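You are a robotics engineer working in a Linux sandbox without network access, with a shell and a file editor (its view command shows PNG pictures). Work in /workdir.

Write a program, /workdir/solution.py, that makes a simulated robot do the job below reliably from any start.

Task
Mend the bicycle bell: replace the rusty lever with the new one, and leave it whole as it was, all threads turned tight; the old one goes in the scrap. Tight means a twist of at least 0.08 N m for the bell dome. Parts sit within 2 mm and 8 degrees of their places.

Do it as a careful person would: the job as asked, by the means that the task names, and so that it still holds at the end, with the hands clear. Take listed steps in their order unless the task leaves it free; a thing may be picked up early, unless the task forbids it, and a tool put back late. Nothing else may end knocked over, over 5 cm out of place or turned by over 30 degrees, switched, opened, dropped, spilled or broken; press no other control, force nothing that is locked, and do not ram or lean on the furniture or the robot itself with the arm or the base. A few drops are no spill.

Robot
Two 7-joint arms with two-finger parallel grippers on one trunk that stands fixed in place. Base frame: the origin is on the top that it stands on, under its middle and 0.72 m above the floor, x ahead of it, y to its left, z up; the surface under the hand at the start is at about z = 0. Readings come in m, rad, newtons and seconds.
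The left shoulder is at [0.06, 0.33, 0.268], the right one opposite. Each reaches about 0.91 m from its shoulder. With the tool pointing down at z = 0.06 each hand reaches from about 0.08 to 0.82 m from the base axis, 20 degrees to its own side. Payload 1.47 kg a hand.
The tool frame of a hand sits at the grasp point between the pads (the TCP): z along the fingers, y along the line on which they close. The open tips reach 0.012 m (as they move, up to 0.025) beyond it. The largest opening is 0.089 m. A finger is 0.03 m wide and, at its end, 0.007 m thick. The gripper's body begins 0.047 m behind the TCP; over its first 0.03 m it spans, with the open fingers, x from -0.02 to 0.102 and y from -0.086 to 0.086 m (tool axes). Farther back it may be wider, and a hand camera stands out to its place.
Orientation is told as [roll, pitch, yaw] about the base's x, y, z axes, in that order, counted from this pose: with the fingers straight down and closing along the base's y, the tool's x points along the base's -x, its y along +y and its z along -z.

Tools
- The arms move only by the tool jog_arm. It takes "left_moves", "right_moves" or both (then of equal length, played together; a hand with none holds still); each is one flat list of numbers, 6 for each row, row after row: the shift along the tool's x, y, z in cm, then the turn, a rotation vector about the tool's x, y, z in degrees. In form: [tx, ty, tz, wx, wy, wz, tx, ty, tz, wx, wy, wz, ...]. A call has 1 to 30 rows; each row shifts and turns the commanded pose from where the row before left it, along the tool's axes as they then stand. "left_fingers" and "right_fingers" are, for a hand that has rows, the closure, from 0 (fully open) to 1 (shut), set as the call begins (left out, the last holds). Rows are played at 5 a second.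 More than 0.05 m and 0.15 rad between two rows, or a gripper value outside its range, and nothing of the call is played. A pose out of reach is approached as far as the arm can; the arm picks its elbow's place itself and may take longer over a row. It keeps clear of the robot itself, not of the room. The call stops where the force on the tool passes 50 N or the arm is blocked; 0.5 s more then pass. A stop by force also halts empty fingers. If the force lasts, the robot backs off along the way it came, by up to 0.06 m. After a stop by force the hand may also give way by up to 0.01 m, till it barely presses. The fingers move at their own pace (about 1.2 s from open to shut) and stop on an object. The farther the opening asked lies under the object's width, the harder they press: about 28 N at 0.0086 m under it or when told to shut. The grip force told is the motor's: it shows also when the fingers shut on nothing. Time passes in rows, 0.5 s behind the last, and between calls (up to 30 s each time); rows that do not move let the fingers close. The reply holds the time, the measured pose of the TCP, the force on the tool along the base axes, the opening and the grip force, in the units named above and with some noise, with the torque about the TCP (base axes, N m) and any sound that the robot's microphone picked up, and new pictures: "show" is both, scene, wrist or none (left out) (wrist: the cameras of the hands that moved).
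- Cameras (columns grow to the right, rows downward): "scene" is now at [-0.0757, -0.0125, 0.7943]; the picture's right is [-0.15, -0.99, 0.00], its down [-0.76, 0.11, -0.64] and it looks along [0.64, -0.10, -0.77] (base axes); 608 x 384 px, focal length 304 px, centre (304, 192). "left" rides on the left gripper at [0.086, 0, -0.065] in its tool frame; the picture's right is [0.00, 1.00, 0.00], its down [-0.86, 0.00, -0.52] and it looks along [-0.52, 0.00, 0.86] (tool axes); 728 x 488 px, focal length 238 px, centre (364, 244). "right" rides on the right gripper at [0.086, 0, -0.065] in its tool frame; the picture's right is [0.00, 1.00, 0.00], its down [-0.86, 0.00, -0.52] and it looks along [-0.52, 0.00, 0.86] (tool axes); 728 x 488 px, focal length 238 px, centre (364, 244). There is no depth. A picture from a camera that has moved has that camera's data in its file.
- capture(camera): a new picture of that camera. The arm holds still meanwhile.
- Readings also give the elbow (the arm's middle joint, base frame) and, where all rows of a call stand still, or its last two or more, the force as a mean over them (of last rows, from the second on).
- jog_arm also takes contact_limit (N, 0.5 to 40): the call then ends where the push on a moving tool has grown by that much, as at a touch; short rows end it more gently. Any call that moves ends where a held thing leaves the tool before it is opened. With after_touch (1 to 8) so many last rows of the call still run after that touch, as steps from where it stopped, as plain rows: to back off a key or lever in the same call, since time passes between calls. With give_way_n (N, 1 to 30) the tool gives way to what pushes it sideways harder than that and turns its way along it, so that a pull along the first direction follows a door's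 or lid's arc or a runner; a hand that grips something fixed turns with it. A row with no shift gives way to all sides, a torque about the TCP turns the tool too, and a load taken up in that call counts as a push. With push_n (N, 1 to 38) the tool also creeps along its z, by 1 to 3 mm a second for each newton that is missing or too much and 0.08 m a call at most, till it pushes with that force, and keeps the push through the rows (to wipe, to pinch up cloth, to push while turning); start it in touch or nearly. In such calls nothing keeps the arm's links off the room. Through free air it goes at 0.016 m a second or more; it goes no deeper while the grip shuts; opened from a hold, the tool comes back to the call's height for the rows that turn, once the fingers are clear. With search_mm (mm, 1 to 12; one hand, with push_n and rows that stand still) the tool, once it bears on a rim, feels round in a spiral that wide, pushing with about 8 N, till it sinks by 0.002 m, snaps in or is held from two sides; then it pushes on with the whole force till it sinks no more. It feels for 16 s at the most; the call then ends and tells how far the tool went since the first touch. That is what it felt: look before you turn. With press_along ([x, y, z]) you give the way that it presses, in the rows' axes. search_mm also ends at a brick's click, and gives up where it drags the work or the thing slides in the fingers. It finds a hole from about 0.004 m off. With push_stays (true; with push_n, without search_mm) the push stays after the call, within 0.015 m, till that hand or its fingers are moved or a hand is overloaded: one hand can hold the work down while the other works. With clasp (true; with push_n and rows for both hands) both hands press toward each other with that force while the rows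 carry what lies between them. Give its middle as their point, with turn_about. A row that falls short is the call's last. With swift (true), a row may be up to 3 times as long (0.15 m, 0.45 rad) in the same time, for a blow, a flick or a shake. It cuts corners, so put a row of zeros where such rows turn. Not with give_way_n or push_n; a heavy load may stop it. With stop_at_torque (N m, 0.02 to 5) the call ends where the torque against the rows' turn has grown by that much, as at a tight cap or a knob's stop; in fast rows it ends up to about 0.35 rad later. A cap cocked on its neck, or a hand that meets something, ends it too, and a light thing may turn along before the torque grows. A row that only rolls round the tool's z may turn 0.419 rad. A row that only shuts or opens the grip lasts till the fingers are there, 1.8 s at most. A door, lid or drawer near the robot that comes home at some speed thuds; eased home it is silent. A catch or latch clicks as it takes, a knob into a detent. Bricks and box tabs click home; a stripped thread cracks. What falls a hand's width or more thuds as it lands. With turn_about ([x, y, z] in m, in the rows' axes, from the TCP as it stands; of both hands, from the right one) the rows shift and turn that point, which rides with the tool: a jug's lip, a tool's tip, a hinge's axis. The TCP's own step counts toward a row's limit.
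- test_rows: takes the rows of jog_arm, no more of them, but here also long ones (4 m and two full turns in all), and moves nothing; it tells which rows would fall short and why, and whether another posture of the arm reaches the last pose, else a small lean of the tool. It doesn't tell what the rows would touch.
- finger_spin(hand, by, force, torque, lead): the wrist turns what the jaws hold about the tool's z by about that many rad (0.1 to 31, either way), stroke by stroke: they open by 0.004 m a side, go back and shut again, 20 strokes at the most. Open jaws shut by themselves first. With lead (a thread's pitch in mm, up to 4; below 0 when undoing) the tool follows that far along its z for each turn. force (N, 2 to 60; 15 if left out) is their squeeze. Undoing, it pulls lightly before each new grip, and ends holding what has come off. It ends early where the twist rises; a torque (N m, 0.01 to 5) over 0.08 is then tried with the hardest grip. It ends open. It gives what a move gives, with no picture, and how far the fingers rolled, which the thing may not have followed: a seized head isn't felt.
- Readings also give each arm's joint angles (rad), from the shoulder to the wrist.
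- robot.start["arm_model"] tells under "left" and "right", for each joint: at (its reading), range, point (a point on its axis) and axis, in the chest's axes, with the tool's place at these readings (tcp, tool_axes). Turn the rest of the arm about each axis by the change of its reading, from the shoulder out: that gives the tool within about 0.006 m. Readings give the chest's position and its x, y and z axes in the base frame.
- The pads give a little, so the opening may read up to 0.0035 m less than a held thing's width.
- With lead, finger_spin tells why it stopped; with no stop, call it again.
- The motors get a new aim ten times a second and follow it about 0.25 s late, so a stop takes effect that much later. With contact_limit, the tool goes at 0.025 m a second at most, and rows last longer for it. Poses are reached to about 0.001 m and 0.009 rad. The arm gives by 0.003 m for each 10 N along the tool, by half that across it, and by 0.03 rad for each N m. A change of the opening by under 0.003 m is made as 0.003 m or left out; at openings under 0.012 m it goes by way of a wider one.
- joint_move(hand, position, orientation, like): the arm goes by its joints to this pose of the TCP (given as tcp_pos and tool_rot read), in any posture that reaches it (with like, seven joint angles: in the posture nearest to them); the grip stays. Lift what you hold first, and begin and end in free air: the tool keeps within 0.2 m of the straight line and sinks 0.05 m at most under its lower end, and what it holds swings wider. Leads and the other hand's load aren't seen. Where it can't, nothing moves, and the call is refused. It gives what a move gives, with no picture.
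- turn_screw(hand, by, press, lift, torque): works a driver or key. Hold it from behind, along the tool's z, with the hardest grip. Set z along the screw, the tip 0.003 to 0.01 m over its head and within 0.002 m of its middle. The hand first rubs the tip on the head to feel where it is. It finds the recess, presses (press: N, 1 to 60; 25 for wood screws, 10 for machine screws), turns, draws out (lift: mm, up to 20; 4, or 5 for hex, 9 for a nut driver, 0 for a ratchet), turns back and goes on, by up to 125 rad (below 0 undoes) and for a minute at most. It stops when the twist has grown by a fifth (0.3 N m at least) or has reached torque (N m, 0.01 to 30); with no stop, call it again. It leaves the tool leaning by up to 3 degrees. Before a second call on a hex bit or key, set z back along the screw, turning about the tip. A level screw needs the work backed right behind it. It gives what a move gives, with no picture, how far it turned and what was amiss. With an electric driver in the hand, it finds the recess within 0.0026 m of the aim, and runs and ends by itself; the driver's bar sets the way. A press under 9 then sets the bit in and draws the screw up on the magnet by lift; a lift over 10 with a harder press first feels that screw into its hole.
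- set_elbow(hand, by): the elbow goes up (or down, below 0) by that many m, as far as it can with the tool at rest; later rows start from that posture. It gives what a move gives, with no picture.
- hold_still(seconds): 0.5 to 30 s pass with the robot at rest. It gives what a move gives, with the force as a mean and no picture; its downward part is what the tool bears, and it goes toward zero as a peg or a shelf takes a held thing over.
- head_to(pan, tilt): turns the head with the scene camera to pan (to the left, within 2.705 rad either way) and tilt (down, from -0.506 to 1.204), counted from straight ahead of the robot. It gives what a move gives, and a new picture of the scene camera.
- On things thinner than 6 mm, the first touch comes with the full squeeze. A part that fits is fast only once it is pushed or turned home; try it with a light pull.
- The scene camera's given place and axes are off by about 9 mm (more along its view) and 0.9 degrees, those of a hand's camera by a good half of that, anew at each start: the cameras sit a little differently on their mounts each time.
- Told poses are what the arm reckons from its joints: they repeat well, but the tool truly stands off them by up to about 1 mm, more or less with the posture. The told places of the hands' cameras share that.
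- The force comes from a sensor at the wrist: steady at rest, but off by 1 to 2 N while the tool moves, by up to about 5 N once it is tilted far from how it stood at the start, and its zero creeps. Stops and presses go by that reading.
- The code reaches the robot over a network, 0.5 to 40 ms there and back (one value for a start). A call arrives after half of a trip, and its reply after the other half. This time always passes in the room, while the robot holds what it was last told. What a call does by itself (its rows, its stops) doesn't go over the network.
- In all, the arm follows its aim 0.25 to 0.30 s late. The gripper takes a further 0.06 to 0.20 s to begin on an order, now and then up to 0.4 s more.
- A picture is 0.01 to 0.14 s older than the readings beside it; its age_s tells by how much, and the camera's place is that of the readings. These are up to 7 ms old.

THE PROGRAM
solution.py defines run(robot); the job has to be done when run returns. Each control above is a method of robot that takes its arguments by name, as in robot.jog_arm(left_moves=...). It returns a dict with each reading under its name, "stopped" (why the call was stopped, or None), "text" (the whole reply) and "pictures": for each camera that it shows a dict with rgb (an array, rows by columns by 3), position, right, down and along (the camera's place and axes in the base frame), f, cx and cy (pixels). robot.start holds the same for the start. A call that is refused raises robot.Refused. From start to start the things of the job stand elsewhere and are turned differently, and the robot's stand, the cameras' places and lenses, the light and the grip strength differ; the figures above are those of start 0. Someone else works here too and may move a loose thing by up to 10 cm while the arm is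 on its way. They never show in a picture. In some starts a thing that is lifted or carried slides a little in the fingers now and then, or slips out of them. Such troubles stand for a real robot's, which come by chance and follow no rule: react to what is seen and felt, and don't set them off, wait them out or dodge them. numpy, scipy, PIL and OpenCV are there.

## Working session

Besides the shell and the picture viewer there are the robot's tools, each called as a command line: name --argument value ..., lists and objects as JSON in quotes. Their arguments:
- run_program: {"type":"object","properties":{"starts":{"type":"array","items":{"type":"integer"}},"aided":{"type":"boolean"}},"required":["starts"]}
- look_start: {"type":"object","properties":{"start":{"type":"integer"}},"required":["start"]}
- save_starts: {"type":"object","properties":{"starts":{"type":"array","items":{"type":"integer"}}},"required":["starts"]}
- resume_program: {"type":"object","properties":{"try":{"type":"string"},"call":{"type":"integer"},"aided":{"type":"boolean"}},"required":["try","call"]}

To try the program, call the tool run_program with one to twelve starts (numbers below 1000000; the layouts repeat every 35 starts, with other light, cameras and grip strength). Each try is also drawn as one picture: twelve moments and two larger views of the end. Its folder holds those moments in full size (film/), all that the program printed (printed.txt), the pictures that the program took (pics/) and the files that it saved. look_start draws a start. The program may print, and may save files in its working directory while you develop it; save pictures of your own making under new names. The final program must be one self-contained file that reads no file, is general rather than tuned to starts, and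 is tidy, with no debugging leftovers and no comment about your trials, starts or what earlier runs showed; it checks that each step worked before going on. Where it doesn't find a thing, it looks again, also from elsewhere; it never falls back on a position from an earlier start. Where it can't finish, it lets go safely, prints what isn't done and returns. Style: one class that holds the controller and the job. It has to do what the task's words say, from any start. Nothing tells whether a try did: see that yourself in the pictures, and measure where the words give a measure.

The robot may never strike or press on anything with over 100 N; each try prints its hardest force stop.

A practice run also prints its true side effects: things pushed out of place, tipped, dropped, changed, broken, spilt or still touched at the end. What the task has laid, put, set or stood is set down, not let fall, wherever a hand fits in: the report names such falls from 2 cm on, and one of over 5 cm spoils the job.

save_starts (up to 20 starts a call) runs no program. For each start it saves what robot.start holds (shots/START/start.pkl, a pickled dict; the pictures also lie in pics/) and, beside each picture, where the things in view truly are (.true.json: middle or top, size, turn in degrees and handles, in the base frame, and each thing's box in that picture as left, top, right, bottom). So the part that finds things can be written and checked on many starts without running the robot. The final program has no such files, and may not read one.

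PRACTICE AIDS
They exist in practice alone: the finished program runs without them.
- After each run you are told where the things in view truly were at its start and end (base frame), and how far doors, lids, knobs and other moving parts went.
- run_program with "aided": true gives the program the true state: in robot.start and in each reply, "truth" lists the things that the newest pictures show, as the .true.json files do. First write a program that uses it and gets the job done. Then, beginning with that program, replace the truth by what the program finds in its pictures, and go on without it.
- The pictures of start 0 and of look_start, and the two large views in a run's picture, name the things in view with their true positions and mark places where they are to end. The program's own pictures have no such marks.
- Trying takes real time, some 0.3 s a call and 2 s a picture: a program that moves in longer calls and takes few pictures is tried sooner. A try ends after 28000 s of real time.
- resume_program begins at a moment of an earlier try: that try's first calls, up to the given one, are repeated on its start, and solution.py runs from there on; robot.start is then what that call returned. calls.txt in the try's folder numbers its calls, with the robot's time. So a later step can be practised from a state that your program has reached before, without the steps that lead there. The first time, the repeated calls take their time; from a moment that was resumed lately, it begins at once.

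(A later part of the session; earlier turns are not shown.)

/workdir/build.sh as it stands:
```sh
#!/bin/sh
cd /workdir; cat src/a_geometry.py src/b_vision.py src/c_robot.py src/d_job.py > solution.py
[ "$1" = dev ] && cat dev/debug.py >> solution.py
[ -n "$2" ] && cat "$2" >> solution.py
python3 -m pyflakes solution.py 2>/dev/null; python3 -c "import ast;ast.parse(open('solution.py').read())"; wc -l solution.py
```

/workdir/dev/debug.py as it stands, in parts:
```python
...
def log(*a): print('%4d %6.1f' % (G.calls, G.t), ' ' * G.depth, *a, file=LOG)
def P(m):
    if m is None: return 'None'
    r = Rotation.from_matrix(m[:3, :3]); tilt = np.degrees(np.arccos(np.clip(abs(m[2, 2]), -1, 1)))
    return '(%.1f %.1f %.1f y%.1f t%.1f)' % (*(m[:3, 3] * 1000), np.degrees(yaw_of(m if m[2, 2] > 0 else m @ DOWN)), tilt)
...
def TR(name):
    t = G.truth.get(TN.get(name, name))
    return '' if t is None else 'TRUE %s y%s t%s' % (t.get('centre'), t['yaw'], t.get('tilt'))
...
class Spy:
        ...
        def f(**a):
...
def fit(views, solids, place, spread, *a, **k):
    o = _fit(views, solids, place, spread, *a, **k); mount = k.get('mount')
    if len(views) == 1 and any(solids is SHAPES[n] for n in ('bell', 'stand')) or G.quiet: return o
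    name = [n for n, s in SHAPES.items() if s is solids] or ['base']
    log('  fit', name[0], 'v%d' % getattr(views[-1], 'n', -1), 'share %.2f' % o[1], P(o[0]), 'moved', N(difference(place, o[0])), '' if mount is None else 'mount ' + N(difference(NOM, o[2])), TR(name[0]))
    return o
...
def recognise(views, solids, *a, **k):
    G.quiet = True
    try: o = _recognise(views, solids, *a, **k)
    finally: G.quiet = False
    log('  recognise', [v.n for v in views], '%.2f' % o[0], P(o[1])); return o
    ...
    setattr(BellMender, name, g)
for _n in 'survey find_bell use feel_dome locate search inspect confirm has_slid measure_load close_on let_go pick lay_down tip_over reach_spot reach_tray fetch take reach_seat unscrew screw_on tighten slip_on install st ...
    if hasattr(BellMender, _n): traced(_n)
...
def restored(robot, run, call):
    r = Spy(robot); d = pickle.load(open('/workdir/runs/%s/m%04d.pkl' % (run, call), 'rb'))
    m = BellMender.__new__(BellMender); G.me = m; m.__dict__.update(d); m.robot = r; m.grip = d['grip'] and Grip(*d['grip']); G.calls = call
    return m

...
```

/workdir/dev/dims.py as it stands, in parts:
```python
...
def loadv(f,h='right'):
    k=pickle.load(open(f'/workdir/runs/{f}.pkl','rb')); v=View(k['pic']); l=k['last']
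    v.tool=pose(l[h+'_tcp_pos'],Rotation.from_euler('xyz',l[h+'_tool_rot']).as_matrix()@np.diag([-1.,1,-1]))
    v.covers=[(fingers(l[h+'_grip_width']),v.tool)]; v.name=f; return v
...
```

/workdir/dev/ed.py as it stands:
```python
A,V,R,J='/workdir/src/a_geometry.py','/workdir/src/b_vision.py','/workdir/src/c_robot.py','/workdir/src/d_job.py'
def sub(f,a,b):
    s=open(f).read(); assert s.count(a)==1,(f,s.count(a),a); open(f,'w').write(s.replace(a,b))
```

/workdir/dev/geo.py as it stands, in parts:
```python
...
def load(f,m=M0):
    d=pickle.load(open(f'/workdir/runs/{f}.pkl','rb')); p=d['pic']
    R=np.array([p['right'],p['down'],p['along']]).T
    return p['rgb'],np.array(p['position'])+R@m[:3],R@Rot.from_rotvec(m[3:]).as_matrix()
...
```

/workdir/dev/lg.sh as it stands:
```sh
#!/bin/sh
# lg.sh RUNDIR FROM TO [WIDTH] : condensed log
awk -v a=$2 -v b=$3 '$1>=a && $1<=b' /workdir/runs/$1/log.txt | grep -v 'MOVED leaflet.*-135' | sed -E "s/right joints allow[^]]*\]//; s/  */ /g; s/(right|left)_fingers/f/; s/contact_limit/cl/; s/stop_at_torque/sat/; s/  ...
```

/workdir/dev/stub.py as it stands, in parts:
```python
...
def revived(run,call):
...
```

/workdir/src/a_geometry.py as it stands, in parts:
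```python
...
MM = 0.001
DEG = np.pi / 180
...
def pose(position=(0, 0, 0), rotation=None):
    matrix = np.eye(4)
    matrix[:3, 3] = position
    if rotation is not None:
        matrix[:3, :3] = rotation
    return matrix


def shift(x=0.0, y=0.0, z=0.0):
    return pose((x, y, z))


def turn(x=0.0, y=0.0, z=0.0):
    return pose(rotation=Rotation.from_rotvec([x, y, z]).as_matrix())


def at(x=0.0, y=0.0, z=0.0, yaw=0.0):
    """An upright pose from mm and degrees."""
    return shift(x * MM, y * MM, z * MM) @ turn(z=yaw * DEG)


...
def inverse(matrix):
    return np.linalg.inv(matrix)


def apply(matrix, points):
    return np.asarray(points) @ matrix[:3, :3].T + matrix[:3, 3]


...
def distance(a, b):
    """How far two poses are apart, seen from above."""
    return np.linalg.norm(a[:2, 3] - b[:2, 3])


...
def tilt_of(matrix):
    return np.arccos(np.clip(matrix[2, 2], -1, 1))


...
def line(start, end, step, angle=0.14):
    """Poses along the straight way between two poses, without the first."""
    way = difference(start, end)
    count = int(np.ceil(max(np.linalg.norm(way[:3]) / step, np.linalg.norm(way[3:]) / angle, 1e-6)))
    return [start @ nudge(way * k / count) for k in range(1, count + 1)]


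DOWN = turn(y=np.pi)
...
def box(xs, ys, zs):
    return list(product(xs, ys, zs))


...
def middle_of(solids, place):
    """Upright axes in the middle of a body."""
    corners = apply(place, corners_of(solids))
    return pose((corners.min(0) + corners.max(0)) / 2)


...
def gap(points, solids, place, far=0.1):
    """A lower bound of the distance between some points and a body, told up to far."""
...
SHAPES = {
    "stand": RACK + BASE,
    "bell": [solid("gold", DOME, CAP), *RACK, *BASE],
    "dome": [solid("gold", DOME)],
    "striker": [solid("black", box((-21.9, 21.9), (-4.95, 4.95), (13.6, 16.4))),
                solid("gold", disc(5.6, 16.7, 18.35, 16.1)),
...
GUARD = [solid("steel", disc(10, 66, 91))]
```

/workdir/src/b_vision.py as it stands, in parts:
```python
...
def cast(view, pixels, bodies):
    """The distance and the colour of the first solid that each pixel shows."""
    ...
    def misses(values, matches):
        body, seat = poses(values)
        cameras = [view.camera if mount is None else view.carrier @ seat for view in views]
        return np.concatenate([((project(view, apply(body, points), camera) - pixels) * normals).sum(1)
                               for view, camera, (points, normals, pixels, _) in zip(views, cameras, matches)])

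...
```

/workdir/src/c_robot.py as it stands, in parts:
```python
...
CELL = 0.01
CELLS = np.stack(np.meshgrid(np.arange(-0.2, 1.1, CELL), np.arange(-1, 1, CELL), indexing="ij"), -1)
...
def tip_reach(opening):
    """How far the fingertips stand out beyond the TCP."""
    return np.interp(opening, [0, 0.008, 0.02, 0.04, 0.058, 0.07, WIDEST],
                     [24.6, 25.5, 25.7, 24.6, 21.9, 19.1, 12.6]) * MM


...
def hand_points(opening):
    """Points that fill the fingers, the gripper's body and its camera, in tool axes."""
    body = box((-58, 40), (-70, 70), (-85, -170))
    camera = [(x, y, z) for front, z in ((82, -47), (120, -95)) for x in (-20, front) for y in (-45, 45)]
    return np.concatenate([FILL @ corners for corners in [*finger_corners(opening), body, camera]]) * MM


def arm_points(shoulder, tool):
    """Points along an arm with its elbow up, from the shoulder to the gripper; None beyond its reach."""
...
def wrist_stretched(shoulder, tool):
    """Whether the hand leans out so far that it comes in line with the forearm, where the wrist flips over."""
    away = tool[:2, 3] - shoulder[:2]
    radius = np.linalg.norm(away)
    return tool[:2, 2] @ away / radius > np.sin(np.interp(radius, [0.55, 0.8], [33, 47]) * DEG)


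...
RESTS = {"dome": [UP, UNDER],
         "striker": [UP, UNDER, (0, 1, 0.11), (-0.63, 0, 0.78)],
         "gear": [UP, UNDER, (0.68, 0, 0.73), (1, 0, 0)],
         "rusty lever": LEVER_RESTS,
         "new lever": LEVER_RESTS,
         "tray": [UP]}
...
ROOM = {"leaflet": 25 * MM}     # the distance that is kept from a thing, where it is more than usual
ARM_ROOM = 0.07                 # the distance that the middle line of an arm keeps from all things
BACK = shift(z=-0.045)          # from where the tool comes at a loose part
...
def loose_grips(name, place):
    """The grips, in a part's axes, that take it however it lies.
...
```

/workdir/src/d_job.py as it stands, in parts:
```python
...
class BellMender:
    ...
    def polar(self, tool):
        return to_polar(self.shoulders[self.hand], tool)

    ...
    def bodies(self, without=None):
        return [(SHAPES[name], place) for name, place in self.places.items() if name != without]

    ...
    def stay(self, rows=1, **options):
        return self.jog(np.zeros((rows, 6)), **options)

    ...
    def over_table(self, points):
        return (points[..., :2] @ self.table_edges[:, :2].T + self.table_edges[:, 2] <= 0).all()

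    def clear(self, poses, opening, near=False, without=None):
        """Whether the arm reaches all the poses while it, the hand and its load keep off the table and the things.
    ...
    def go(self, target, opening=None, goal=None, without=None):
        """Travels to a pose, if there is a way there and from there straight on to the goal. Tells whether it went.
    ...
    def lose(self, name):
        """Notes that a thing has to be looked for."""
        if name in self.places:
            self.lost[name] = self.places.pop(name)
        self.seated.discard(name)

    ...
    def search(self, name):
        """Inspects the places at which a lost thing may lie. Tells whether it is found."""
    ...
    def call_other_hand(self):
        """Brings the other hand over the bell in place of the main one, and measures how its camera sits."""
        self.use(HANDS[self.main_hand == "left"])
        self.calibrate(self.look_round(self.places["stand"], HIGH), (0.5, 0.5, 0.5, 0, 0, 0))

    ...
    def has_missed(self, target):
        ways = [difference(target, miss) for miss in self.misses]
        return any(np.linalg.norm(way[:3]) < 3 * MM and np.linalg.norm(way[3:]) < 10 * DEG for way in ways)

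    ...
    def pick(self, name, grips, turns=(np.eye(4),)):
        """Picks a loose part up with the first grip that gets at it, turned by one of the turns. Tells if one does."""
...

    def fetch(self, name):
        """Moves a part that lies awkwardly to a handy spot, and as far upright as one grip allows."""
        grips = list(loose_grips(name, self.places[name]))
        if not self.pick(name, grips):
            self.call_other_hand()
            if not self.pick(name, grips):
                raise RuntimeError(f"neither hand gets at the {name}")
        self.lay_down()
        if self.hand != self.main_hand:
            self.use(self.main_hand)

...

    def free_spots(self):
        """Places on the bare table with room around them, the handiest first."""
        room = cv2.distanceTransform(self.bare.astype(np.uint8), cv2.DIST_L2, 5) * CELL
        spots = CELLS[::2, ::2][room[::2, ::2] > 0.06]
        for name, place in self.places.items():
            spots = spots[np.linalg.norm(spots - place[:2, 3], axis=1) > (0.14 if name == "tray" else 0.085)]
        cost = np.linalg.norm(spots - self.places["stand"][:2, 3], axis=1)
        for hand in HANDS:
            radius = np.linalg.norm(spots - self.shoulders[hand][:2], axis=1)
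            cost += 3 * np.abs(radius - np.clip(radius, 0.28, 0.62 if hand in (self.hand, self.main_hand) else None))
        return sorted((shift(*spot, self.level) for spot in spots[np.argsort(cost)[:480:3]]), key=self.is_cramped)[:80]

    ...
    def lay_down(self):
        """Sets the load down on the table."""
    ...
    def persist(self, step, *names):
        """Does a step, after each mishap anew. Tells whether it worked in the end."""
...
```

View /workdir/view/ends.png

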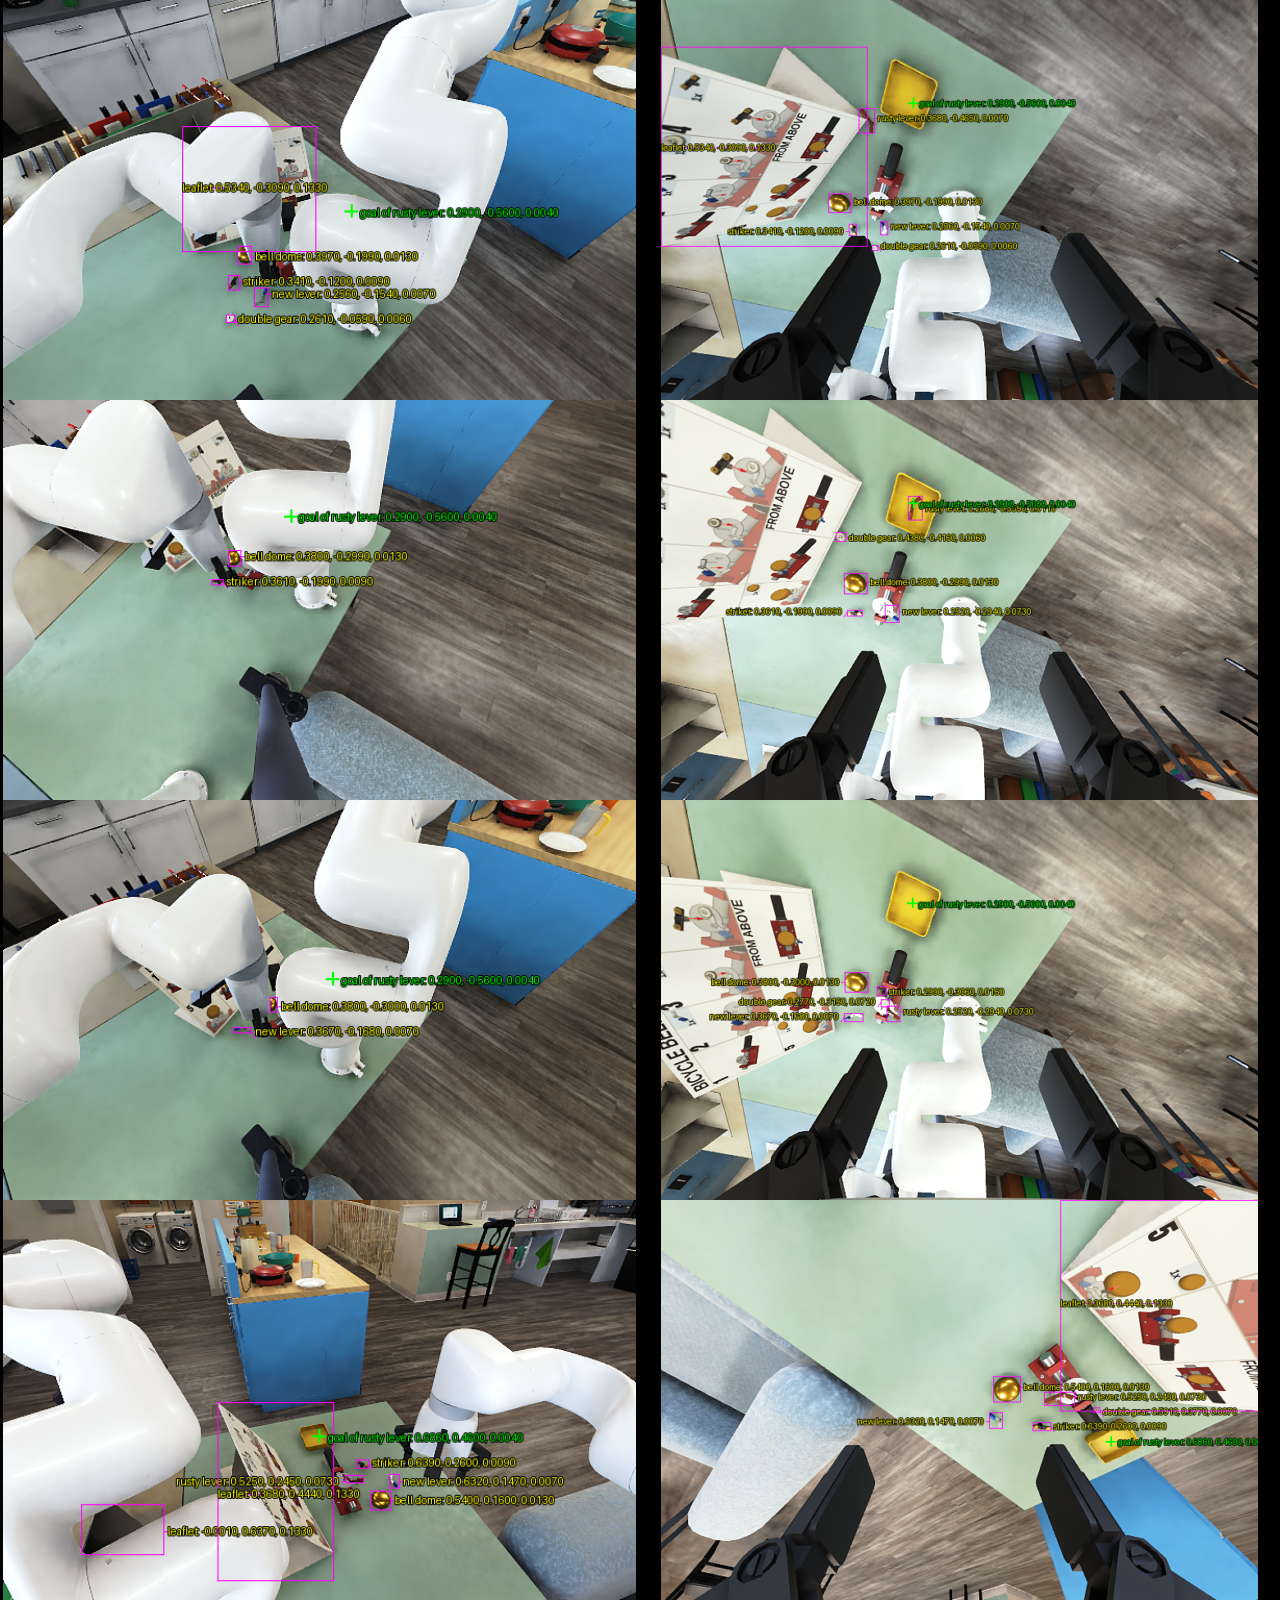

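```bash
cd /workdir; cat > /tmp/t4.py <<'E'
exec(open('/workdir/dev/stub.py').read())
import collections,re
def why(m,poses,opening,near=False,without=None):
    shoulder, hand = m.shoulders[m.hand], hand_points(opening)
    arms = [arm_points(shoulder, tool) for tool in poses]
    if any(arm is None for arm in arms): return 'reach'
    if any(wrist_stretched(shoulder, tool) for tool in poses): return 'stretched'
    points, arms = np.concatenate([apply(tool, hand) for tool in poses]), np.concatenate(arms)
    if points[:, 2].min() < m.level or arms[:, 2].min() < m.level + 0.05: return 'table'
    if any(tilt_of(tool @ DOWN) > 20 * DEG for tool in poses):
        if not all(m.over_table(body[body[:, 2] < 0.2]) for body in (points, arms)): return 'edge'
    for name, place in m.places.items():
        solids = SHAPES[name] + (GUARD if name == "stand" and not near else [])
        room = 2 * MM if near else ROOM.get(name, 4 * MM)
        if name != without:
            if gap(points, solids, place, room) < room: return name
            if gap(arms, solids, place) < ARM_ROOM: return 'arm-'+name
def state(run,call,name):
    m=revived(run,call); m.lost={}
    L=[l for l in open(f'/workdir/runs/{run}/log.txt') if 'is at' in l and int(l.split()[0])==call][0]
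    V=[loadv(run,n) for n in eval(re.search(r'\[.*?\]',[l for l in open(f'/workdir/runs/{run}/log.txt') if 'recognise' in l and int(l.split()[0])==call][0]).group(0))]
    x,y,z=map(float,re.search(r'mid \((\S+) (\S+) (\S+)',L).groups())
    s,p=recognise(V,SHAPES[name],RESTS[name],m.level+np.array([0,.0058]),m.bodies(),np.array([x,y])*MM)
    m.places[name]=p; return m
CASES=[('053_start235',250,'rusty lever'),('053_start239',404,'gear'),('053_start240',161,'striker'),('053_start251',404,'gear'),('053_start241',268,'rusty lever')]
if __name__=='__main__':
  S={}
  for run,call,name in CASES:
    m=state(run,call,name); S[run]=m.places[name]; print(run,P(m.places[name]),'leaflet',P(m.places['leaflet']), 'in leaflet', np.round(apply(inverse(m.places['leaflet']),m.places[name][:3,3])*1000),'in stand',np.round(apply(inverse(m.places['stand']),m.places[name][:3,3])*1000))
    C=collections.Counter()
    for g in loose_grips(name,m.places[name]):
        t=m.places[name]@g.tool; onward=line(t@BACK,shift(z=2.5*MM)@t,0.01)
        C[(not 15*DEG<m.polar(t@BACK)[3]<345*DEG, why(m,[t@BACK],g.opening), why(m,onward,g.opening,True,name))]+=1
    print('  ',[(k[1:],v) for k,v in C.most_common() if not k[0]])
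  pickle.dump(S,open('/tmp/S.pkl','wb'))
E
python3 /tmp/t4.py; grep -c "~" runs/053_start{235,239,240,251,241}/log.txt
```

```text
053_start235 (357.1 -465.0 -0.5 y-37.7 t0.0) leaflet (531.8 -315.7 0.4 y-111.0 t0.0) in leaflet [ 202. -109.   -1.] in stand [165.  78.  -0.]
   [(('leaflet', 'leaflet'), 215), (('leaflet', 'stand'), 4), (('reach', 'reach'), 3), (('stretched', 'stretched'), 2), (('leaflet', None), 2), (('edge', 'edge'), 2), (('reach', 'stretched'), 1), (('stand', 'stand'), 1), (('arm-stand', 'arm-stand'), 1), (('stand', 'stretched'), 1)]
053_start239 (437.5 -416.2 -0.6 y12.5 t0.0) leaflet (558.2 -380.0 0.0 y-105.2 t0.0) in leaflet [  67. -107.   -1.] in stand [117. 158.   0.]
   [(('leaflet', 'leaflet'), 635), (('edge', 'edge'), 39), (('stretched', 'stretched'), 34), ((None, 'leaflet'), 13), (('edge', 'leaflet'), 6), ((None, 'stand'), 5), (('leaflet', 'stand'), 4), (('leaflet', 'arm-stand'), 4), (('stand', 'stand'), 3), (('stand', 'stretched'), 2), (('arm-stand', 'stretched'), 2), (('stand', 'leaflet'), 1), (('stand', 'arm-stand'), 1)]
053_start240 (298.1 -306.3 23.5 y168.6 t0.0) leaflet (559.5 -269.7 -0.1 y-76.1 t0.0) in leaflet [ -27. -263.   24.] in stand [ 6. 18. 24.]
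   [(('stand', 'stand'), 142), (('reach', 'reach'), 14), ((None, 'stand'), 3), (('gear', 'stand'), 2), (('leaflet', 'stand'), 1)]
053_start251 (587.3 377.5 2.5 y164.6 t43.0) leaflet (365.3 442.4 0.5 y55.5 t0.0) in leaflet [  72. -220.    2.] in stand [133.  21.   3.]
   [(('stand', 'stand'), 466), (('stretched', 'stretched'), 40), (('reach', 'reach'), 38), (('leaflet', 'stand'), 30), ((None, 'stand'), 12), (('leaflet', 'stretched'), 2), (('reach', 'stand'), 1), (('arm-leaflet', 'stand'), 1)]
053_start241 (789.9 -41.5 3.5 y-132.4 t0.2) leaflet (685.8 210.2 -0.1 y-10.3 t0.0) in leaflet [ 148. -229.    4.] in stand [240.  29.   4.]
   [(('reach', 'reach'), 214), ((None, 'tray'), 17), (('stretched', 'stretched'), 5), ((None, 'stand'), 4), ((None, 'reach'), 4)]
runs/053_start235/log.txt:8
runs/053_start239/log.txt:9
runs/053_start240/log.txt:9
runs/053_start251/log.txt:1
runs/053_start241/log.txt:0
```

```bash
cd /workdir; for r in runs/0[2-5][0-9]_*; do [ -f $r/log.txt ] || continue; n=$(basename $r); k=${n%%_*}; [ $k -ge 28 ] || continue; inj=$(grep -c INJECT $r/log.txt); sl=$(grep -c "slipped out" $r/printed.txt); nh=$(grep -c "neither hand\|was not found\|cannot be got" $r/printed.txt); full=$(grep -c "SURVEY" $r/log.txt); [ $full -gt 0 ] && echo $k $n $inj $sl $nh; done > /tmp/cnt.txt; awk '{t=($3>0?"stress":"natural"); n[t]++; s[t]+=$4; if($5>0) f[t]=f[t]" "$2} END{for(t in n) print t, n[t], "runs", s[t], "drops;", f[t]}' /tmp/cnt.txt; for n in $(awk '$5>0{print $2}' /tmp/cnt.txt); do echo $n $(grep "neither hand\|was not found\|cannot be got" runs/$n/printed.txt | sort | uniq -c | head -2) $(tail -1 runs/$n/printed.txt | cut -c1-25); done
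```

```text
natural 88 runs 24 drops;  040_start76 040_start97 047_start230
stress 26 runs 64 drops;  033_start10 033_start3 034_start4 034_start5 045_start219 053_start235 053_start239 053_start240 053_start251
033_start10 1 Mishap: neither hand gets at the rusty lever. CRASH KeyError('too many
033_start3 9 Mishap: neither hand gets at the striker. Not done: take the strike
034_start4 2 Mishap: neither hand gets at the gear. CRASH KeyError('too many
034_start5 4 Mishap: the dome was not found. CRASH KeyError('too many
040_start76 7 Mishap: the new lever was not found. CRASH KeyError('too many
040_start97 9 Mishap: the new lever was not found. Not done: fit the new lev
045_start219 5 Mishap: the dome was not found. CRASH Cap('too many calls
047_start230 4 Mishap: neither hand gets at the new lever. CRASH Cap('too many calls
053_start235 8 Mishap: neither hand gets at the rusty lever. Not done: put the rusty l
053_start239 9 Mishap: neither hand gets at the gear. Not done: fit the gear; f
053_start240 9 Mishap: neither hand gets at the striker. Not done: take the strike
053_start251 9 Mishap: neither hand gets at the gear. Not done: take the gear o
```

```bash
cd /workdir; cp -r src src_before_drag; python3 - <<'E'
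exec(open('/workdir/dev/ed.py').read())
s=open(R).read()
s+='''

def presses(name, place):
    """Tool poses at which the shut fingertips bear on the top of some piece of a part; the most upright first."""
    pieces = [apply(place, piece.corners) for piece in SHAPES[name]]
    tops = np.unique([piece[piece[:, 2] > piece[:, 2].max() - MM].mean(0).round(3) for piece in pieces], axis=0)
    tip = np.array(box((-10, 10), (-4, 4), (0,))) * MM + [0, 0, tip_reach(0)]
    for lean, heading, yaw in product((0, 15, 30, 45, 60), range(0, 360, 30), range(0, 360, 30)):
        tool = at(yaw=heading) @ turn(y=lean * DEG) @ at(yaw=yaw) @ DOWN
        corners = apply(tool, tip)
        lowest = corners[corners[:, 2] < corners[:, 2].min() + MM].mean(0)
        if lean or not heading:
            yield from (pose(top - lowest) @ tool for top in sorted(tops, key=lambda top: -top[2]))
'''
open(R,'w').write(s)
sub(J, '''    def fetch(self, name):
        """Moves a part that lies awkwardly to a handy spot, and as far upright as one grip allows."""
        grips = list(loose_grips(name, self.places[name]))
        if not self.pick(name, grips):
            self.call_other_hand()
            if not self.pick(name, grips):
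                raise RuntimeError(f"neither hand gets at the {name}")
        self.lay_down()
''', '''    def drag(self, name):
        """Presses the shut fingers on a part and draws it to the nearest free spot. Tells whether they get at it."""
        place = self.places[name]
        spot = min(self.free_spots(), key=lambda spot: distance(spot, place), default=place)
        way = shift(*(spot - place)[:2, 3])
        for target in presses(name, place):
            start = shift(z=3 * MM) @ target
            if (not self.has_missed(target) and self.clear(line(start, way @ start, 0.01), 0.0, True, name)
                    and self.go(start @ BACK, 0.0, target, name)):
                self.misses.append(target)
                press = {"push_n": 3, "press_along": (-target[2, :3]).tolist()}
                self.slide(start, 5 * MM, contact_limit=2)
                self.stay(8, **press)
                self.slide(way @ self.tool(), 3 * MM, **press)
                self.slide(self.tool() @ BACK)
                self.places[name] = way @ place
                self.lose(name)
                return True
        return False

    def fetch(self, name):
        """Moves a part that lies awkwardly to a handy spot, and as far upright as one grip allows."""
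        grips = list(loose_grips(name, self.places[name]))
        if not (self.pick(name, grips) or self.drag(name)):
            self.call_other_hand()
            if not (self.pick(name, grips) or self.drag(name)):
                raise RuntimeError(f"neither hand gets at the {name}")
        if self.load:
            self.lay_down()
''')
E
sed -i "s/reach_tray fetch take/reach_tray drag fetch take/" dev/debug.py; awk 'length>120' src/*.py
cat > /tmp/t5.py <<'E'
__name__='x'; exec(open('/tmp/t4.py').read())
import time
S=pickle.load(open('/tmp/S.pkl','rb'))
for run,call,name in CASES:
    m=revived(run,call); m.lost={}; m.places[name]=S[run]
    m.stay=lambda *a,**k:None
    def slide(t,*a,**k): print('     ',P(t),'twist %.0f'%(m.polar(t)[3]/DEG)); m.put(t)
    m.slide=slide; t=time.time(); print(run, m.drag(name), '%.1fs'%(time.time()-t), P(S[run]), P(m.lost.get(name,np.eye(4))))
E
python3 /tmp/t5.py
```

```text
053_start235 False 20.4s (357.1 -465.0 -0.5 y-37.7 t0.0) (0.0 0.0 0.0 y0.0 t0.0)
      (437.0 -419.3 40.3 y90.0 t15.0) twist 103
      (459.5 -163.1 40.3 y90.0 t15.0) twist 67
      (459.5 -151.5 83.8 y90.0 t15.0) twist 66
053_start239 True 2.6s (437.5 -416.2 -0.6 y12.5 t0.0) (460.0 -160.0 -0.6 y12.5 t0.0)
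      (316.5 -309.0 34.8 y90.0 t15.0) twist 85
      (398.5 -402.7 34.8 y90.0 t15.0) twist 102
      (410.1 -402.7 78.3 y90.0 t15.0) twist 102
053_start240 True 0.7s (298.1 -306.3 23.5 y168.6 t0.0) (380.0 -400.0 23.5 y168.6 t0.0)
053_start251 False 16.7s (587.3 377.5 2.5 y164.6 t43.0) (0.0 0.0 0.0 y0.0 t0.0)
053_start241 False 5.3s (789.9 -41.5 3.5 y-132.4 t0.2) (0.0 0.0 0.0 y0.0 t0.0)
```

```bash
cd /workdir; python3 - <<'E'
exec(open('/workdir/dev/ed.py').read())
sub(J, '''        """Presses the shut fingers on a part and draws it to the nearest free spot. Tells whether they get at it."""
        place = self.places[name]
        spot = min(self.free_spots(), key=lambda spot: distance(spot, place), default=place)
        way = shift(*(spot - place)[:2, 3])
        for target in presses(name, place):
            start = shift(z=3 * MM) @ target
            if (not self.has_missed(target) and self.clear(line(start, way @ start, 0.01), 0.0, True, name)
                    and self.go(start @ BACK, 0.0, target, name)):
''', '''        """Presses the shut fingers on a part and draws it a little into the open. Tells whether they get at it."""
        place = self.places[name]
        offsets = CELLS - middle_of(SHAPES[name], place)[:2, 3]
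        ring = np.abs(np.linalg.norm(offsets, axis=-1) - 0.05) < CELL / 2
        ways = [shift(*offset) for offset in offsets[ring][np.argsort(-self.room()[ring])[:12:3]]]
        for way, target in product(ways, presses(name, place)):
            start = shift(z=3 * MM) @ target
            if (not self.has_missed(target) and self.clear([start], 0.0, True, name)
                    and self.clear(line(start, way @ start, 0.01), 0.0, True, name)
                    and self.go(start @ BACK, 0.0, target, name)):
''')
sub(J, '''    def free_spots(self):
        """Places on the bare table with room around them, the handiest first."""
        room = cv2.distanceTransform(self.bare.astype(np.uint8), cv2.DIST_L2, 5) * CELL
        spots = CELLS[::2, ::2][room[::2, ::2] > 0.06]
''', '''    def room(self):
        """For each cell, how far the bare table goes round it."""
        return cv2.distanceTransform(self.bare.astype(np.uint8), cv2.DIST_L2, 5) * CELL

    def free_spots(self):
        """Places on the bare table with room around them, the handiest first."""
        spots = CELLS[::2, ::2][self.room()[::2, ::2] > 0.06]
''')
E
python3 /tmp/t5.py
```

```text
      (350.3 -463.2 35.0 y-0.9 t15.0) twist 25
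      (312.1 -427.6 35.0 y-0.9 t15.0) twist 21
      (317.9 -417.5 78.4 y-0.9 t15.0) twist 19
053_start235 True 0.6s (357.1 -465.0 -0.5 y-37.7 t0.0) (318.8 -429.4 -0.5 y-37.7 t0.0)
      (437.0 -419.3 40.3 y90.0 t15.0) twist 103
      (389.5 -393.1 40.3 y90.0 t15.0) twist 101
      (389.5 -381.5 83.8 y90.0 t15.0) twist 99
053_start239 True 0.5s (437.5 -416.2 -0.6 y12.5 t0.0) (390.0 -390.0 -0.6 y12.5 t0.0)
      (310.6 -313.3 33.2 y60.0 t45.0) twist 56
      (352.6 -287.0 33.2 y60.0 t45.0) twist 52
      (380.1 -302.9 65.0 y60.0 t45.0) twist 55
053_start240 True 9.5s (298.1 -306.3 23.5 y168.6 t0.0) (340.0 -280.0 23.5 y168.6 t0.0)
053_start251 False 6.5s (587.3 377.5 2.5 y164.6 t43.0) (0.0 0.0 0.0 y0.0 t0.0)
053_start241 False 6.2s (789.9 -41.5 3.5 y-132.4 t0.2) (0.0 0.0 0.0 y0.0 t0.0)
```

```bash
cd /workdir; cat > /tmp/t6.py <<'E'
__name__='x'; exec(open('/tmp/t4.py').read())
S=pickle.load(open('/tmp/S.pkl','rb'))
for run,call,name in CASES[3:]:
    m=revived(run,call); m.lost={}; m.places[name]=place=S[run]
    offsets = CELLS - middle_of(SHAPES[name], place)[:2, 3]
    ring = np.abs(np.linalg.norm(offsets, axis=-1) - 0.05) < CELL / 2
    o=np.argsort(-m.room()[ring]); print(np.round(offsets[ring][o][:12:3]@m.places['stand'][:2,:2]*1000).tolist(), m.room()[ring][o][:12:3])
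    C=collections.Counter()
    for t in presses(name,place):
        st=shift(z=3*MM)@t
        C[why(m,[st],0,True,name), why(m,[st@BACK],0)]+=1
    print(C.most_common())
    print({tuple(np.round(apply(inverse(m.places['stand']),apply(t,[0,0,tip_reach(0)]))*1000)) for t in list(presses(name,place))[:24]})
E
python3 /tmp/t6.py
```

```text
[[-5.0, 54.0], [-13.0, 47.0], [23.0, 39.0], [-41.0, 33.0]] [0.06396899 0.056      0.049969   0.031969  ]
[(('stand', None), 737), (('stand', 'stand'), 622), (('reach', 'reach'), 302), (('stretched', 'stretched'), 288), (('stand', 'leaflet'), 149), (('stand', 'arm-leaflet'), 62), (('table', 'stand'), 51), (('stand', 'reach'), 39), (('table', 'leaflet'), 37), (('table', 'table'), 32), (('table', 'reach'), 15), (('leaflet', 'leaflet'), 8), ((None, None), 3), (('arm-leaflet', 'arm-leaflet'), 2), (('table', 'arm-leaflet'), 2), (('tray', None), 1), (('table', None), 1), (('arm-leaflet', 'leaflet'), 1)]
{(np.float64(135.0), np.float64(16.0), np.float64(14.0)), (np.float64(136.0), np.float64(15.0), np.float64(12.0)), (np.float64(132.0), np.float64(22.0), np.float64(4.0)), (np.float64(132.0), np.float64(22.0), np.float64(16.0))}
[[-48.0, -17.0], [-48.0, 13.0], [-38.0, -27.0], [-8.0, 53.0]] [0.02 0.02 0.01 0.01]
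[(('reach', 'reach'), 1734), ((None, None), 154), (('stretched', 'stretched'), 100), (('stand', None), 97), (('tray', None), 94), (('reach', None), 44), (('stand', 'stretched'), 29), (('table', None), 27), (('stand', 'stand'), 20), (('table', 'table'), 16), (('table', 'tray'), 8), (('table', 'leaflet'), 6), (('tray', 'stretched'), 5), (('arm-stand', None), 3), (('table', 'stand'), 3), ((None, 'leaflet'), 2), (('tray', 'leaflet'), 2), ((None, 'stretched'), 2), (('tray', 'tray'), 2), (('arm-stand', 'leaflet'), 2), (('stand', 'leaflet'), 1), (('leaflet', 'leaflet'), 1)]
{(np.float64(233.0), np.float64(22.0), np.float64(6.0)), (np.float64(222.0), np.float64(9.0), np.float64(17.0)), (np.float64(251.0), np.float64(30.0), np.float64(6.0)), (np.float64(240.0), np.float64(29.0), np.float64(10.0))}
```

```bash
cd /workdir; python3 - <<'E'
exec(open('/workdir/dev/ed.py').read())
s=open(J).read(); a=s.index('    def drag(self, name):'); b=s.index('    def fetch(self, name):')
s=s[:a]+'''    def drags(self, name):
        """Tool poses that press on a part, each with a shift into the open for which the hand has room."""
        offsets = CELLS - middle_of(SHAPES[name], self.places[name])[:2, 3]
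        ring = np.abs(np.linalg.norm(offsets, axis=-1) - 0.05) < CELL / 2
        ways = [shift(*offset) for offset in offsets[ring][np.argsort(-self.room()[ring])[:12:3]]]
        for target in presses(name, self.places[name]):
            if not self.has_missed(target) and self.clear([target], 0.0, True, name):
                free = [way for way in ways if self.clear(line(target, way @ target, 0.01), 0.0, True, name)]
                yield from ((target, way) for way in free[:1])

    def drag(self, name):
        """Presses the shut fingers on a part and draws it a little into the open. Tells whether they get at it."""
        for target, way in self.drags(name):
            if self.go(target @ BACK, 0.0, target, name):
                self.misses.append(target)
                press = {"push_n": 3, "press_along": (-target[2, :3]).tolist()}
                self.slide(target, 5 * MM, contact_limit=2)
                self.stay(8, **press)
                self.slide(way @ self.tool(), 3 * MM, **press)
                self.slide(self.tool() @ BACK)
                self.places[name] = way @ self.places[name]
                self.lose(name)
                return True
        return False

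'''+s[b:]
open(J,'w').write(s)
sub(R,'''"""Tool poses at which the shut fingertips bear on the top of some piece of a part; the most upright first."""''','''"""Tool poses with the shut fingertips just over the top of some piece of a part; the most upright first."""''')
sub(R,'''pose(top - lowest) @ tool for top''','''pose(top - lowest + [0, 0, 3 * MM]) @ tool for top''')
E
awk 'length>120' src/*.py; python3 /tmp/t5.py; cp /tmp/S.pkl dev/S.pkl
cat > dev/x_drag.py <<'E'

def _run(robot):
    S = pickle.load(open('/workdir/dev/S.pkl', 'rb')); p = np.array(robot.start['right_tcp_pos']) + robot.start['left_tcp_pos']
    for run, call, name in [('053_start235',250,'rusty lever'),('053_start239',404,'gear'),('053_start240',161,'striker'),('053_start251',404,'gear')]:
        m = restored(robot.r, run, call)
        if np.linalg.norm(np.array(m.state['right_tcp_pos']) + m.state['left_tcp_pos'] - p) < .003: break
    m.state = robot.start; m.lost = {}; m.places[name] = S[run]; m.misses = []
    print(run, m.persist(m.take, name), TR(name))
E
./build.sh dev dev/x_drag.py
```

```text
      (356.0 -454.0 29.6 y60.0 t0.0) twist 83
      (327.7 -418.3 29.6 y60.0 t0.0) twist 78
      (327.7 -418.3 74.6 y60.0 t0.0) twist 78
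053_start235 True 0.2s (357.1 -465.0 -0.5 y-37.7 t0.0) (328.8 -429.4 -0.5 y-37.7 t0.0)
      (437.0 -419.3 40.3 y90.0 t15.0) twist 103
      (389.5 -393.1 40.3 y90.0 t15.0) twist 101
      (389.5 -381.5 83.8 y90.0 t15.0) twist 99
053_start239 True 0.5s (437.5 -416.2 -0.6 y12.5 t0.0) (390.0 -390.0 -0.6 y12.5 t0.0)
      (316.5 -309.0 34.8 y90.0 t15.0) twist 85
      (348.5 -342.7 34.8 y90.0 t15.0) twist 93
      (360.1 -342.7 78.3 y90.0 t15.0) twist 92
053_start240 True 0.2s (298.1 -306.3 23.5 y168.6 t0.0) (330.0 -340.0 23.5 y168.6 t0.0)
053_start251 False 1.4s (587.3 377.5 2.5 y164.6 t43.0) (0.0 0.0 0.0 y0.0 t0.0)
053_start241 False 3.3s (789.9 -41.5 3.5 y-132.4 t0.2) (0.0 0.0 0.0 y0.0 t0.0)
1828 solution.py
```

resume_program --try "053_start239" --call 404 --aided true

```text
start 239: the program ran to its end; ended at 705 s after 107 calls; force stops 0; side effects: bikebell gear is still touched; picture: runs/054_start239/film.png
truly, at the start (base frame, m): new lever middle [0.155, -0.147, 0.007], turned 87.0 degrees; bell dome middle [0.28, -0.3, 0.084], turned -90.0 degrees; rusty lever middle [0.252, -0.294, 0.073], turned -90.0 degrees; bikebell scrap top [0.29, -0.56, 0.004], turned -90.0 degrees; scrap middle [0.29, -0.56, 0.012], turned -90.0 degrees; leaflet middle [0.559, -0.38, 0.133], turned -105.0 degrees
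truly, at the end (base frame, m): new lever middle [0.252, -0.294, 0.073], turned -90.0 degrees; double gear middle [0.249, -0.099, 0.051], turned 52.0 degrees; striker middle [0.361, -0.199, 0.009], turned 24.0 degrees; bell dome middle [0.38, -0.299, 0.013], turned -92.0 degrees; rusty lever middle [0.288, -0.559, 0.011], turned -150.0 degrees; bikebell scrap top [0.29, -0.56, 0.004], turned -90.0 degrees; leaflet middle [0.559, -0.38, 0.133], turned -105.0 degrees
053_start239 True TRUE [0.249, -0.099, 0.051] y52.0 t180
```

resume_program --try "053_start240" --call 161 --aided true

```text
start 240: the program ran to its end; ended at 877 s after 363 calls; force stops 0; side effects: bikebell striker is still touched; picture: runs/055_start240/film.png
truly, at the start (base frame, m): new lever middle [0.367, -0.168, 0.007], turned 162.0 degrees; bell dome middle [0.28, -0.3, 0.084], turned -90.0 degrees; rusty lever middle [0.252, -0.294, 0.073], turned -90.0 degrees; bikebell scrap top [0.29, -0.56, 0.004], turned -90.0 degrees; scrap middle [0.29, -0.56, 0.012], turned -90.0 degrees; leaflet middle [0.558, -0.267, 0.133], turned -76.0 degrees
truly, at the end (base frame, m): new lever middle [0.367, -0.168, 0.007], turned 162.0 degrees; double gear middle [0.277, -0.315, 0.072], turned -90.0 degrees; striker middle [0.379, -0.4, 0.054], turned -103.0 degrees; bell dome middle [0.38, -0.3, 0.013], turned -92.0 degrees; rusty lever middle [0.252, -0.294, 0.073], turned -90.0 degrees; bikebell scrap top [0.29, -0.56, 0.004], turned -90.0 degrees; scrap middle [0.29, -0.56, 0.012], turned -90.0 degrees; leaflet middle [0.558, -0.267, 0.133], turned -76.0 degrees
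Mishap: the striker cannot be got into the hand as is needed.
053_start240 True TRUE [0.379, -0.4, 0.054] y-103.0 t0
```

resume_program --try "053_start235" --call 250 --aided true

```text
start 235: the program ran to its end; ended at 465 s after 69 calls; force stops 0; side effects: bikebell lever old is still touched; picture: runs/056_start235/film.png
truly, at the start (base frame, m): new lever middle [0.256, -0.154, 0.007], turned 54.0 degrees; bell dome middle [0.28, -0.3, 0.084], turned -90.0 degrees; rusty lever middle [0.252, -0.294, 0.073], turned -90.0 degrees; bikebell scrap top [0.29, -0.56, 0.004], turned -90.0 degrees; leaflet middle [0.53, -0.313, 0.133], turned -111.0 degrees; scrap middle [0.29, -0.56, 0.012], turned -90.0 degrees
truly, at the end (base frame, m): new lever middle [0.256, -0.154, 0.007], turned 54.0 degrees; double gear middle [0.261, -0.059, 0.006], turned -40.0 degrees; striker middle [0.341, -0.12, 0.009], turned -63.0 degrees; bell dome middle [0.397, -0.199, 0.013], turned -38.0 degrees; rusty lever middle [0.448, -0.113, 0.053], turned 74.0 degrees; bikebell scrap top [0.29, -0.56, 0.004], turned -90.0 degrees; leaflet middle [0.538, -0.305, 0.133], turned -111.0 degrees
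053_start235 True TRUE [0.448, -0.113, 0.053] y74.0 t0
```

```bash
cd /workdir; for r in 054_start239 055_start240 056_start235; do echo == $r; sh dev/lg.sh $r 1 1300 190 | grep -E "DRAG|push_n|MOVED|is at|FETCH|RAISE|slid by|-> confirm|LET_GO" | cut -c1-190 | head -42; done
```

```text
== 054_start239
 404 0.0 FETCH gear
 404 0.0 DRAG gear
 411 552.3 MOVED double gear [0.438, -0.416, 0.006] -87.0 180 -> [0.438, -0.415, 0.006] -87.0 174
 411 554.4 . r 8 {push_n: 3} (436.5 -418.3 38.6 y90.1 t15.2) F [0.7 0.1 2.9] Tz -0.01 w0.0 
 412 554.4 MOVED double gear [0.438, -0.415, 0.006] -87.0 174 -> [0.425, -0.423, 0.01] -59.0 90
 412 558.5 . r 18 {push_n: 3} (389.8 -443.5 33.3 y90.1 t15.2) F [0.2 0.7 0.7] Tz 0.0 w0.0 
 429 578.4 is at (429.3 -420.0 9.9 y121.3 t90.0) tilt 90 mid (424.0 -423.8 9.9 y0.0 t0.0) False TRUE [0.425, -0.423, 0.01] y-59.0 t90
 429 578.4 FETCH gear
 435 595.2 -> confirm True
 445 612.2 LET_GO
 446 612.2 MOVED double gear [0.28, -0.14, 0.014] 23.0 176 -> [0.279, -0.14, 0.006] 26.0 180
 449 615.6 -> confirm False
 466 635.4 is at (279.3 -139.9 11.5 y12.5 t0.0) tilt 180 mid (279.3 -139.9 5.4 y0.0 t0.0) False TRUE [0.279, -0.14, 0.006] y26.0 t180
 466 635.4 FETCH gear
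 472 650.1 -> confirm True
 482 666.7 LET_GO
 483 666.7 MOVED double gear [0.278, -0.138, 0.026] 93.0 67 -> [0.251, -0.104, 0.006] 52.0 180
 503 691.1 is at (250.5 -105.2 -1.1 y-51.2 t6.4) tilt 6 mid (250.3 -104.4 4.9 y0.0 t0.0) False TRUE [0.251, -0.104, 0.006] y52.0 t180
 507 699.5 -> confirm True
== 055_start240
 161 0.0 FETCH striker
 161 0.0 DRAG striker
 166 223.8 . r 8 {push_n: 3} (319.3 -309.3 40.8 y90.3 t14.8) F [3. -0.8 2.] Tz -0.03 w0.0 
 167 227.6 . r 16 {push_n: 3} (349.6 -343.0 32.2 y90.3 t14.8) F [-0.1 0. 0.9] Tz 0.0 w0.0 
 185 249.4 is at (298.1 -306.3 23.5 y168.8 t0.0) tilt 180 mid (298.1 -306.3 14.3 y0.0 t0.0) False TRUE [0.299, -0.306, 0.015] y169.0 t180
 185 249.4 FETCH striker
 185 249.4 DRAG striker
 190 267.9 . r 8 {push_n: 3} (319.8 -309.7 40.1 y-90.1 t15.1) F [2.8 -0.3 2.1] Tz -0.01 w0.0 
 191 271.6 . r 16 {push_n: 3} (349.9 -342.9 30.5 y-90.1 t15.1) F [-0.2 -0.2 0.7] Tz -0.02 w0.0 
 209 292.4 is at (298.2 -305.8 23.5 y168.1 t0.0) tilt 180 mid (298.2 -305.8 14.3 y0.0 t0.0) False TRUE [0.299, -0.306, 0.015] y169.0 t180
 209 292.4 FETCH striker
 209 292.4 DRAG striker
 214 311.3 . r 8 {push_n: 3} (319.2 -312.0 39.6 y60.2 t15.3) F [2.8 -0.5 2.5] Tz -0.02 w0.0 
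 215 315.6 . r 19 {push_n: 3} (349.6 -356.3 24.3 y59.9 t15.0) F [-2. 0.9 4.4] Tz 0.03 w0.0 
 233 336.4 is at (298.2 -306.0 23.5 y169.0 t0.0) tilt 180 mid (298.2 -306.0 14.3 y0.0 t0.0) False TRUE [0.299, -0.306, 0.015] y169.0 t180
 233 336.4 FETCH striker
 233 336.4 DRAG striker
 238 356.0 . r 8 {push_n: 3} (319.4 -311.1 40.6 y-120.0 t15.0) F [3.4 -0.8 2.1] Tz -0.02 w0.0 
 239 360.3 . r 19 {push_n: 3} (349.9 -355.1 24.4 y-120.1 t14.9) F [-0.2 -0.3 1.1] Tz -0.01 w0.0 
 257 381.8 is at (297.9 -305.9 23.5 y169.1 t0.0) tilt 180 mid (297.9 -305.9 14.3 y0.0 t0.0) False TRUE [0.299, -0.306, 0.015] y169.0 t180
 257 381.8 FETCH striker
 257 381.8 DRAG striker
 261 396.3 MOVED striker [0.299, -0.306, 0.015] 169.0 180 -> [0.3, -0.306, 0.018] 169.0 168
 262 401.0 . r 8 {push_n: 3} (320.0 -316.0 36.8 y63.3 t29.9) F [-0.6 -0.4 2.1] Tz -0.03 w0.0 
 263 401.0 MOVED striker [0.301, -0.306, 0.018] 169.0 167 -> [0.303, -0.306, 0.015] 164.0 180
 263 404.8 . r 16 {push_n: 3} (352.2 -350.7 32.2 y63.3 t29.9) F [-0.8 -0.1 1.4] Tz -0.01 w0.0 
 280 424.2 is at (302.2 -306.2 23.5 y164.2 t0.0) tilt 180 mid (302.2 -306.2 14.3 y0.0 t0.0) False TRUE [0.303, -0.306, 0.015] y164.0 t180
 280 424.2 FETCH striker
 280 424.2 DRAG striker
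 287 448.4 . r 8 {push_n: 3} (321.5 -310.4 36.7 y90.0 t14.9) F [-1. -0.5 3.6] Tz -0.02 w0.0 
 288 452.6 . r 18 {push_n: 3} (348.4 -353.5 24.4 y89.9 t14.9) F [-1.9 1.4 4.2] Tz -0.05 w0.0 
 293 459.0 MOVED striker [0.303, -0.306, 0.015] 164.0 180 -> [0.306, -0.308, 0.014] 162.0 176
 306 473.7 is at (306.3 -307.7 22.8 y161.6 t3.7) tilt 176 mid (305.4 -307.3 13.1 y0.0 t0.0) False TRUE [0.306, -0.308, 0.014] y162.0 t176
 306 473.7 FETCH striker
 306 473.7 DRAG striker
 313 498.6 . r 8 {push_n: 3} (325.5 -312.3 35.0 y89.9 t14.9) F [-0.5 -0.6 3.1] Tz -0.03 w0.0 
 314 502.3 . r 16 {push_n: 3} (359.9 -344.0 24.5 y89.9 t14.9) F [-1.2 1.4 3.7] Tz -0.01 w0.0 
 331 521.1 is at (305.0 -306.7 23.1 y161.9 t4.0) tilt 176 mid (304.0 -306.7 13.4 y0.0 t0.0) False TRUE [0.305, -0.307, 0.014] y162.0 t176
 331 521.1 FETCH striker
 331 521.1 DRAG striker
 336 540.0 . r 8 {push_n: 3} (322.8 -311.2 35.7 y-89.9 t15.2) F [-0.3 -0.7 1.3] Tz -0.03 w0.0 
 337 544.2 . r 18 {push_n: 3} (349.5 -264.8 24.4 y-89.9 t15.2) F [-0.9 -1.6 2.2] Tz -0.02 w0.0 
== 056_start235
 250 0.0 FETCH rusty lever
 250 0.0 DRAG rusty lever
 257 372.4 . r 8 {push_n: 3} (356.6 -454.7 30.2 y60.1 t0.0) F [-0.1 0.3 3.] Tz 0.01 w0.0 
 258 372.4 MOVED rusty lever [0.368, -0.465, 0.007] 72.0 0 -> [0.352, -0.455, 0.007] 50.0 0
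 258 376.6 . r 18 {push_n: 3} (329.2 -409.8 24.2 y60.1 t0.1) F [0.9 -2. 2.6] Tz 0.02 w0.0 
 275 395.0 is at (341.5 -450.5 -0.5 y-60.1 t0.0) tilt 0 mid (349.2 -455.3 6.5 y0.0 t0.0) False TRUE [0.352, -0.455, 0.007] y50.0 t0
 275 395.0 FETCH rusty lever
 279 405.4 -> confirm True
 282 408.3 MOVED rusty lever [0.352, -0.455, 0.007] 50.0 0 -> [0.36, -0.453, 0.007] 71.0 0
 282 408.3 MOVED leaflet [0.534, -0.308, 0.133] -111.0 0 -> [0.538, -0.305, 0.133] -111.0 0
 289 420.5 LET_GO
 293 423.7 -> confirm True
 309 441.2 is at (439.6 -116.4 -0.5 y-35.7 t0.0) tilt 0 mid (450.7 -116.5 6.5 y0.0 t0.0) False TRUE [0.451, -0.116, 0.007] y75.0 t0
 315 459.8 -> confirm True
```

```bash
cd /workdir; cat > /tmp/g1.py <<'E'
exec(open('/workdir/dev/vw.py').read())
from multiprocessing import Pool
def one(f):
    run=f.split('/')[3]; n=int(f[-7:-4])
    try: k=pickle.load(open(f,'rb'))
    except Exception: return
    t=k['truth'].get('double gear')
    if not t or k['load']=='gear' or t['centre'][2]>0.0075 or t['tilt'] not in (0,180): return
    c=np.array(t['centre']); cam=k['camera']; loc=apply(inverse(cam),c)
    d=np.linalg.norm(loc)
    if d>0.21 or loc[2]<0.05: return
    px=loc[:2]/loc[2]*k['focal']+k['centre']
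    if not (200<px[0]<530 and 60<px[1]<420): return
    v=loadv(run,n)
    if np.isfinite(cast(v,[px],v.covers)[0][0]): return
    g=shift(*c[:2],k['level'])
    if t['tilt']==180: g=g@at(z=12.1)@DOWN
    p,s,_=fit([v],SHAPES['gear'],g,(6,6,0,0,0,0),[],(5,3,2,2))
    if s<0.55: return
    x0,y0=(px-40).astype(int)
    return dict(run=run,n=n,tilt=t['tilt'],place=p,share=s,d=d,crop=v.rgb[y0:y0+80,x0:x0+80].astype('uint8'),camera=v.camera,focal=v.focal,centre=v.centre-[x0,y0],level=k['level'])
if __name__=='__main__':
    F=[f for f in sorted(glob.glob('/workdir/runs/0[3-5][0-9]_*/v*.pkl')) if int(f.split('/')[3][:3])>=33]
    with Pool(6) as p: D=[x for x in p.map(one,F,chunksize=20) if x]
    pickle.dump(D,open('/workdir/dev/gears.pkl','wb')); print(len(F),len(D),sum(d['tilt']==180 for d in D),len({d['run'] for d in D}),len({d['run'] for d in D if d['tilt']==180}))
E
nproc; time python3 /tmp/g1.py
```

```text
2
7726 411 36 109 6
real	0m9.989s
user	0m15.900s
sys	0m3.007s
```

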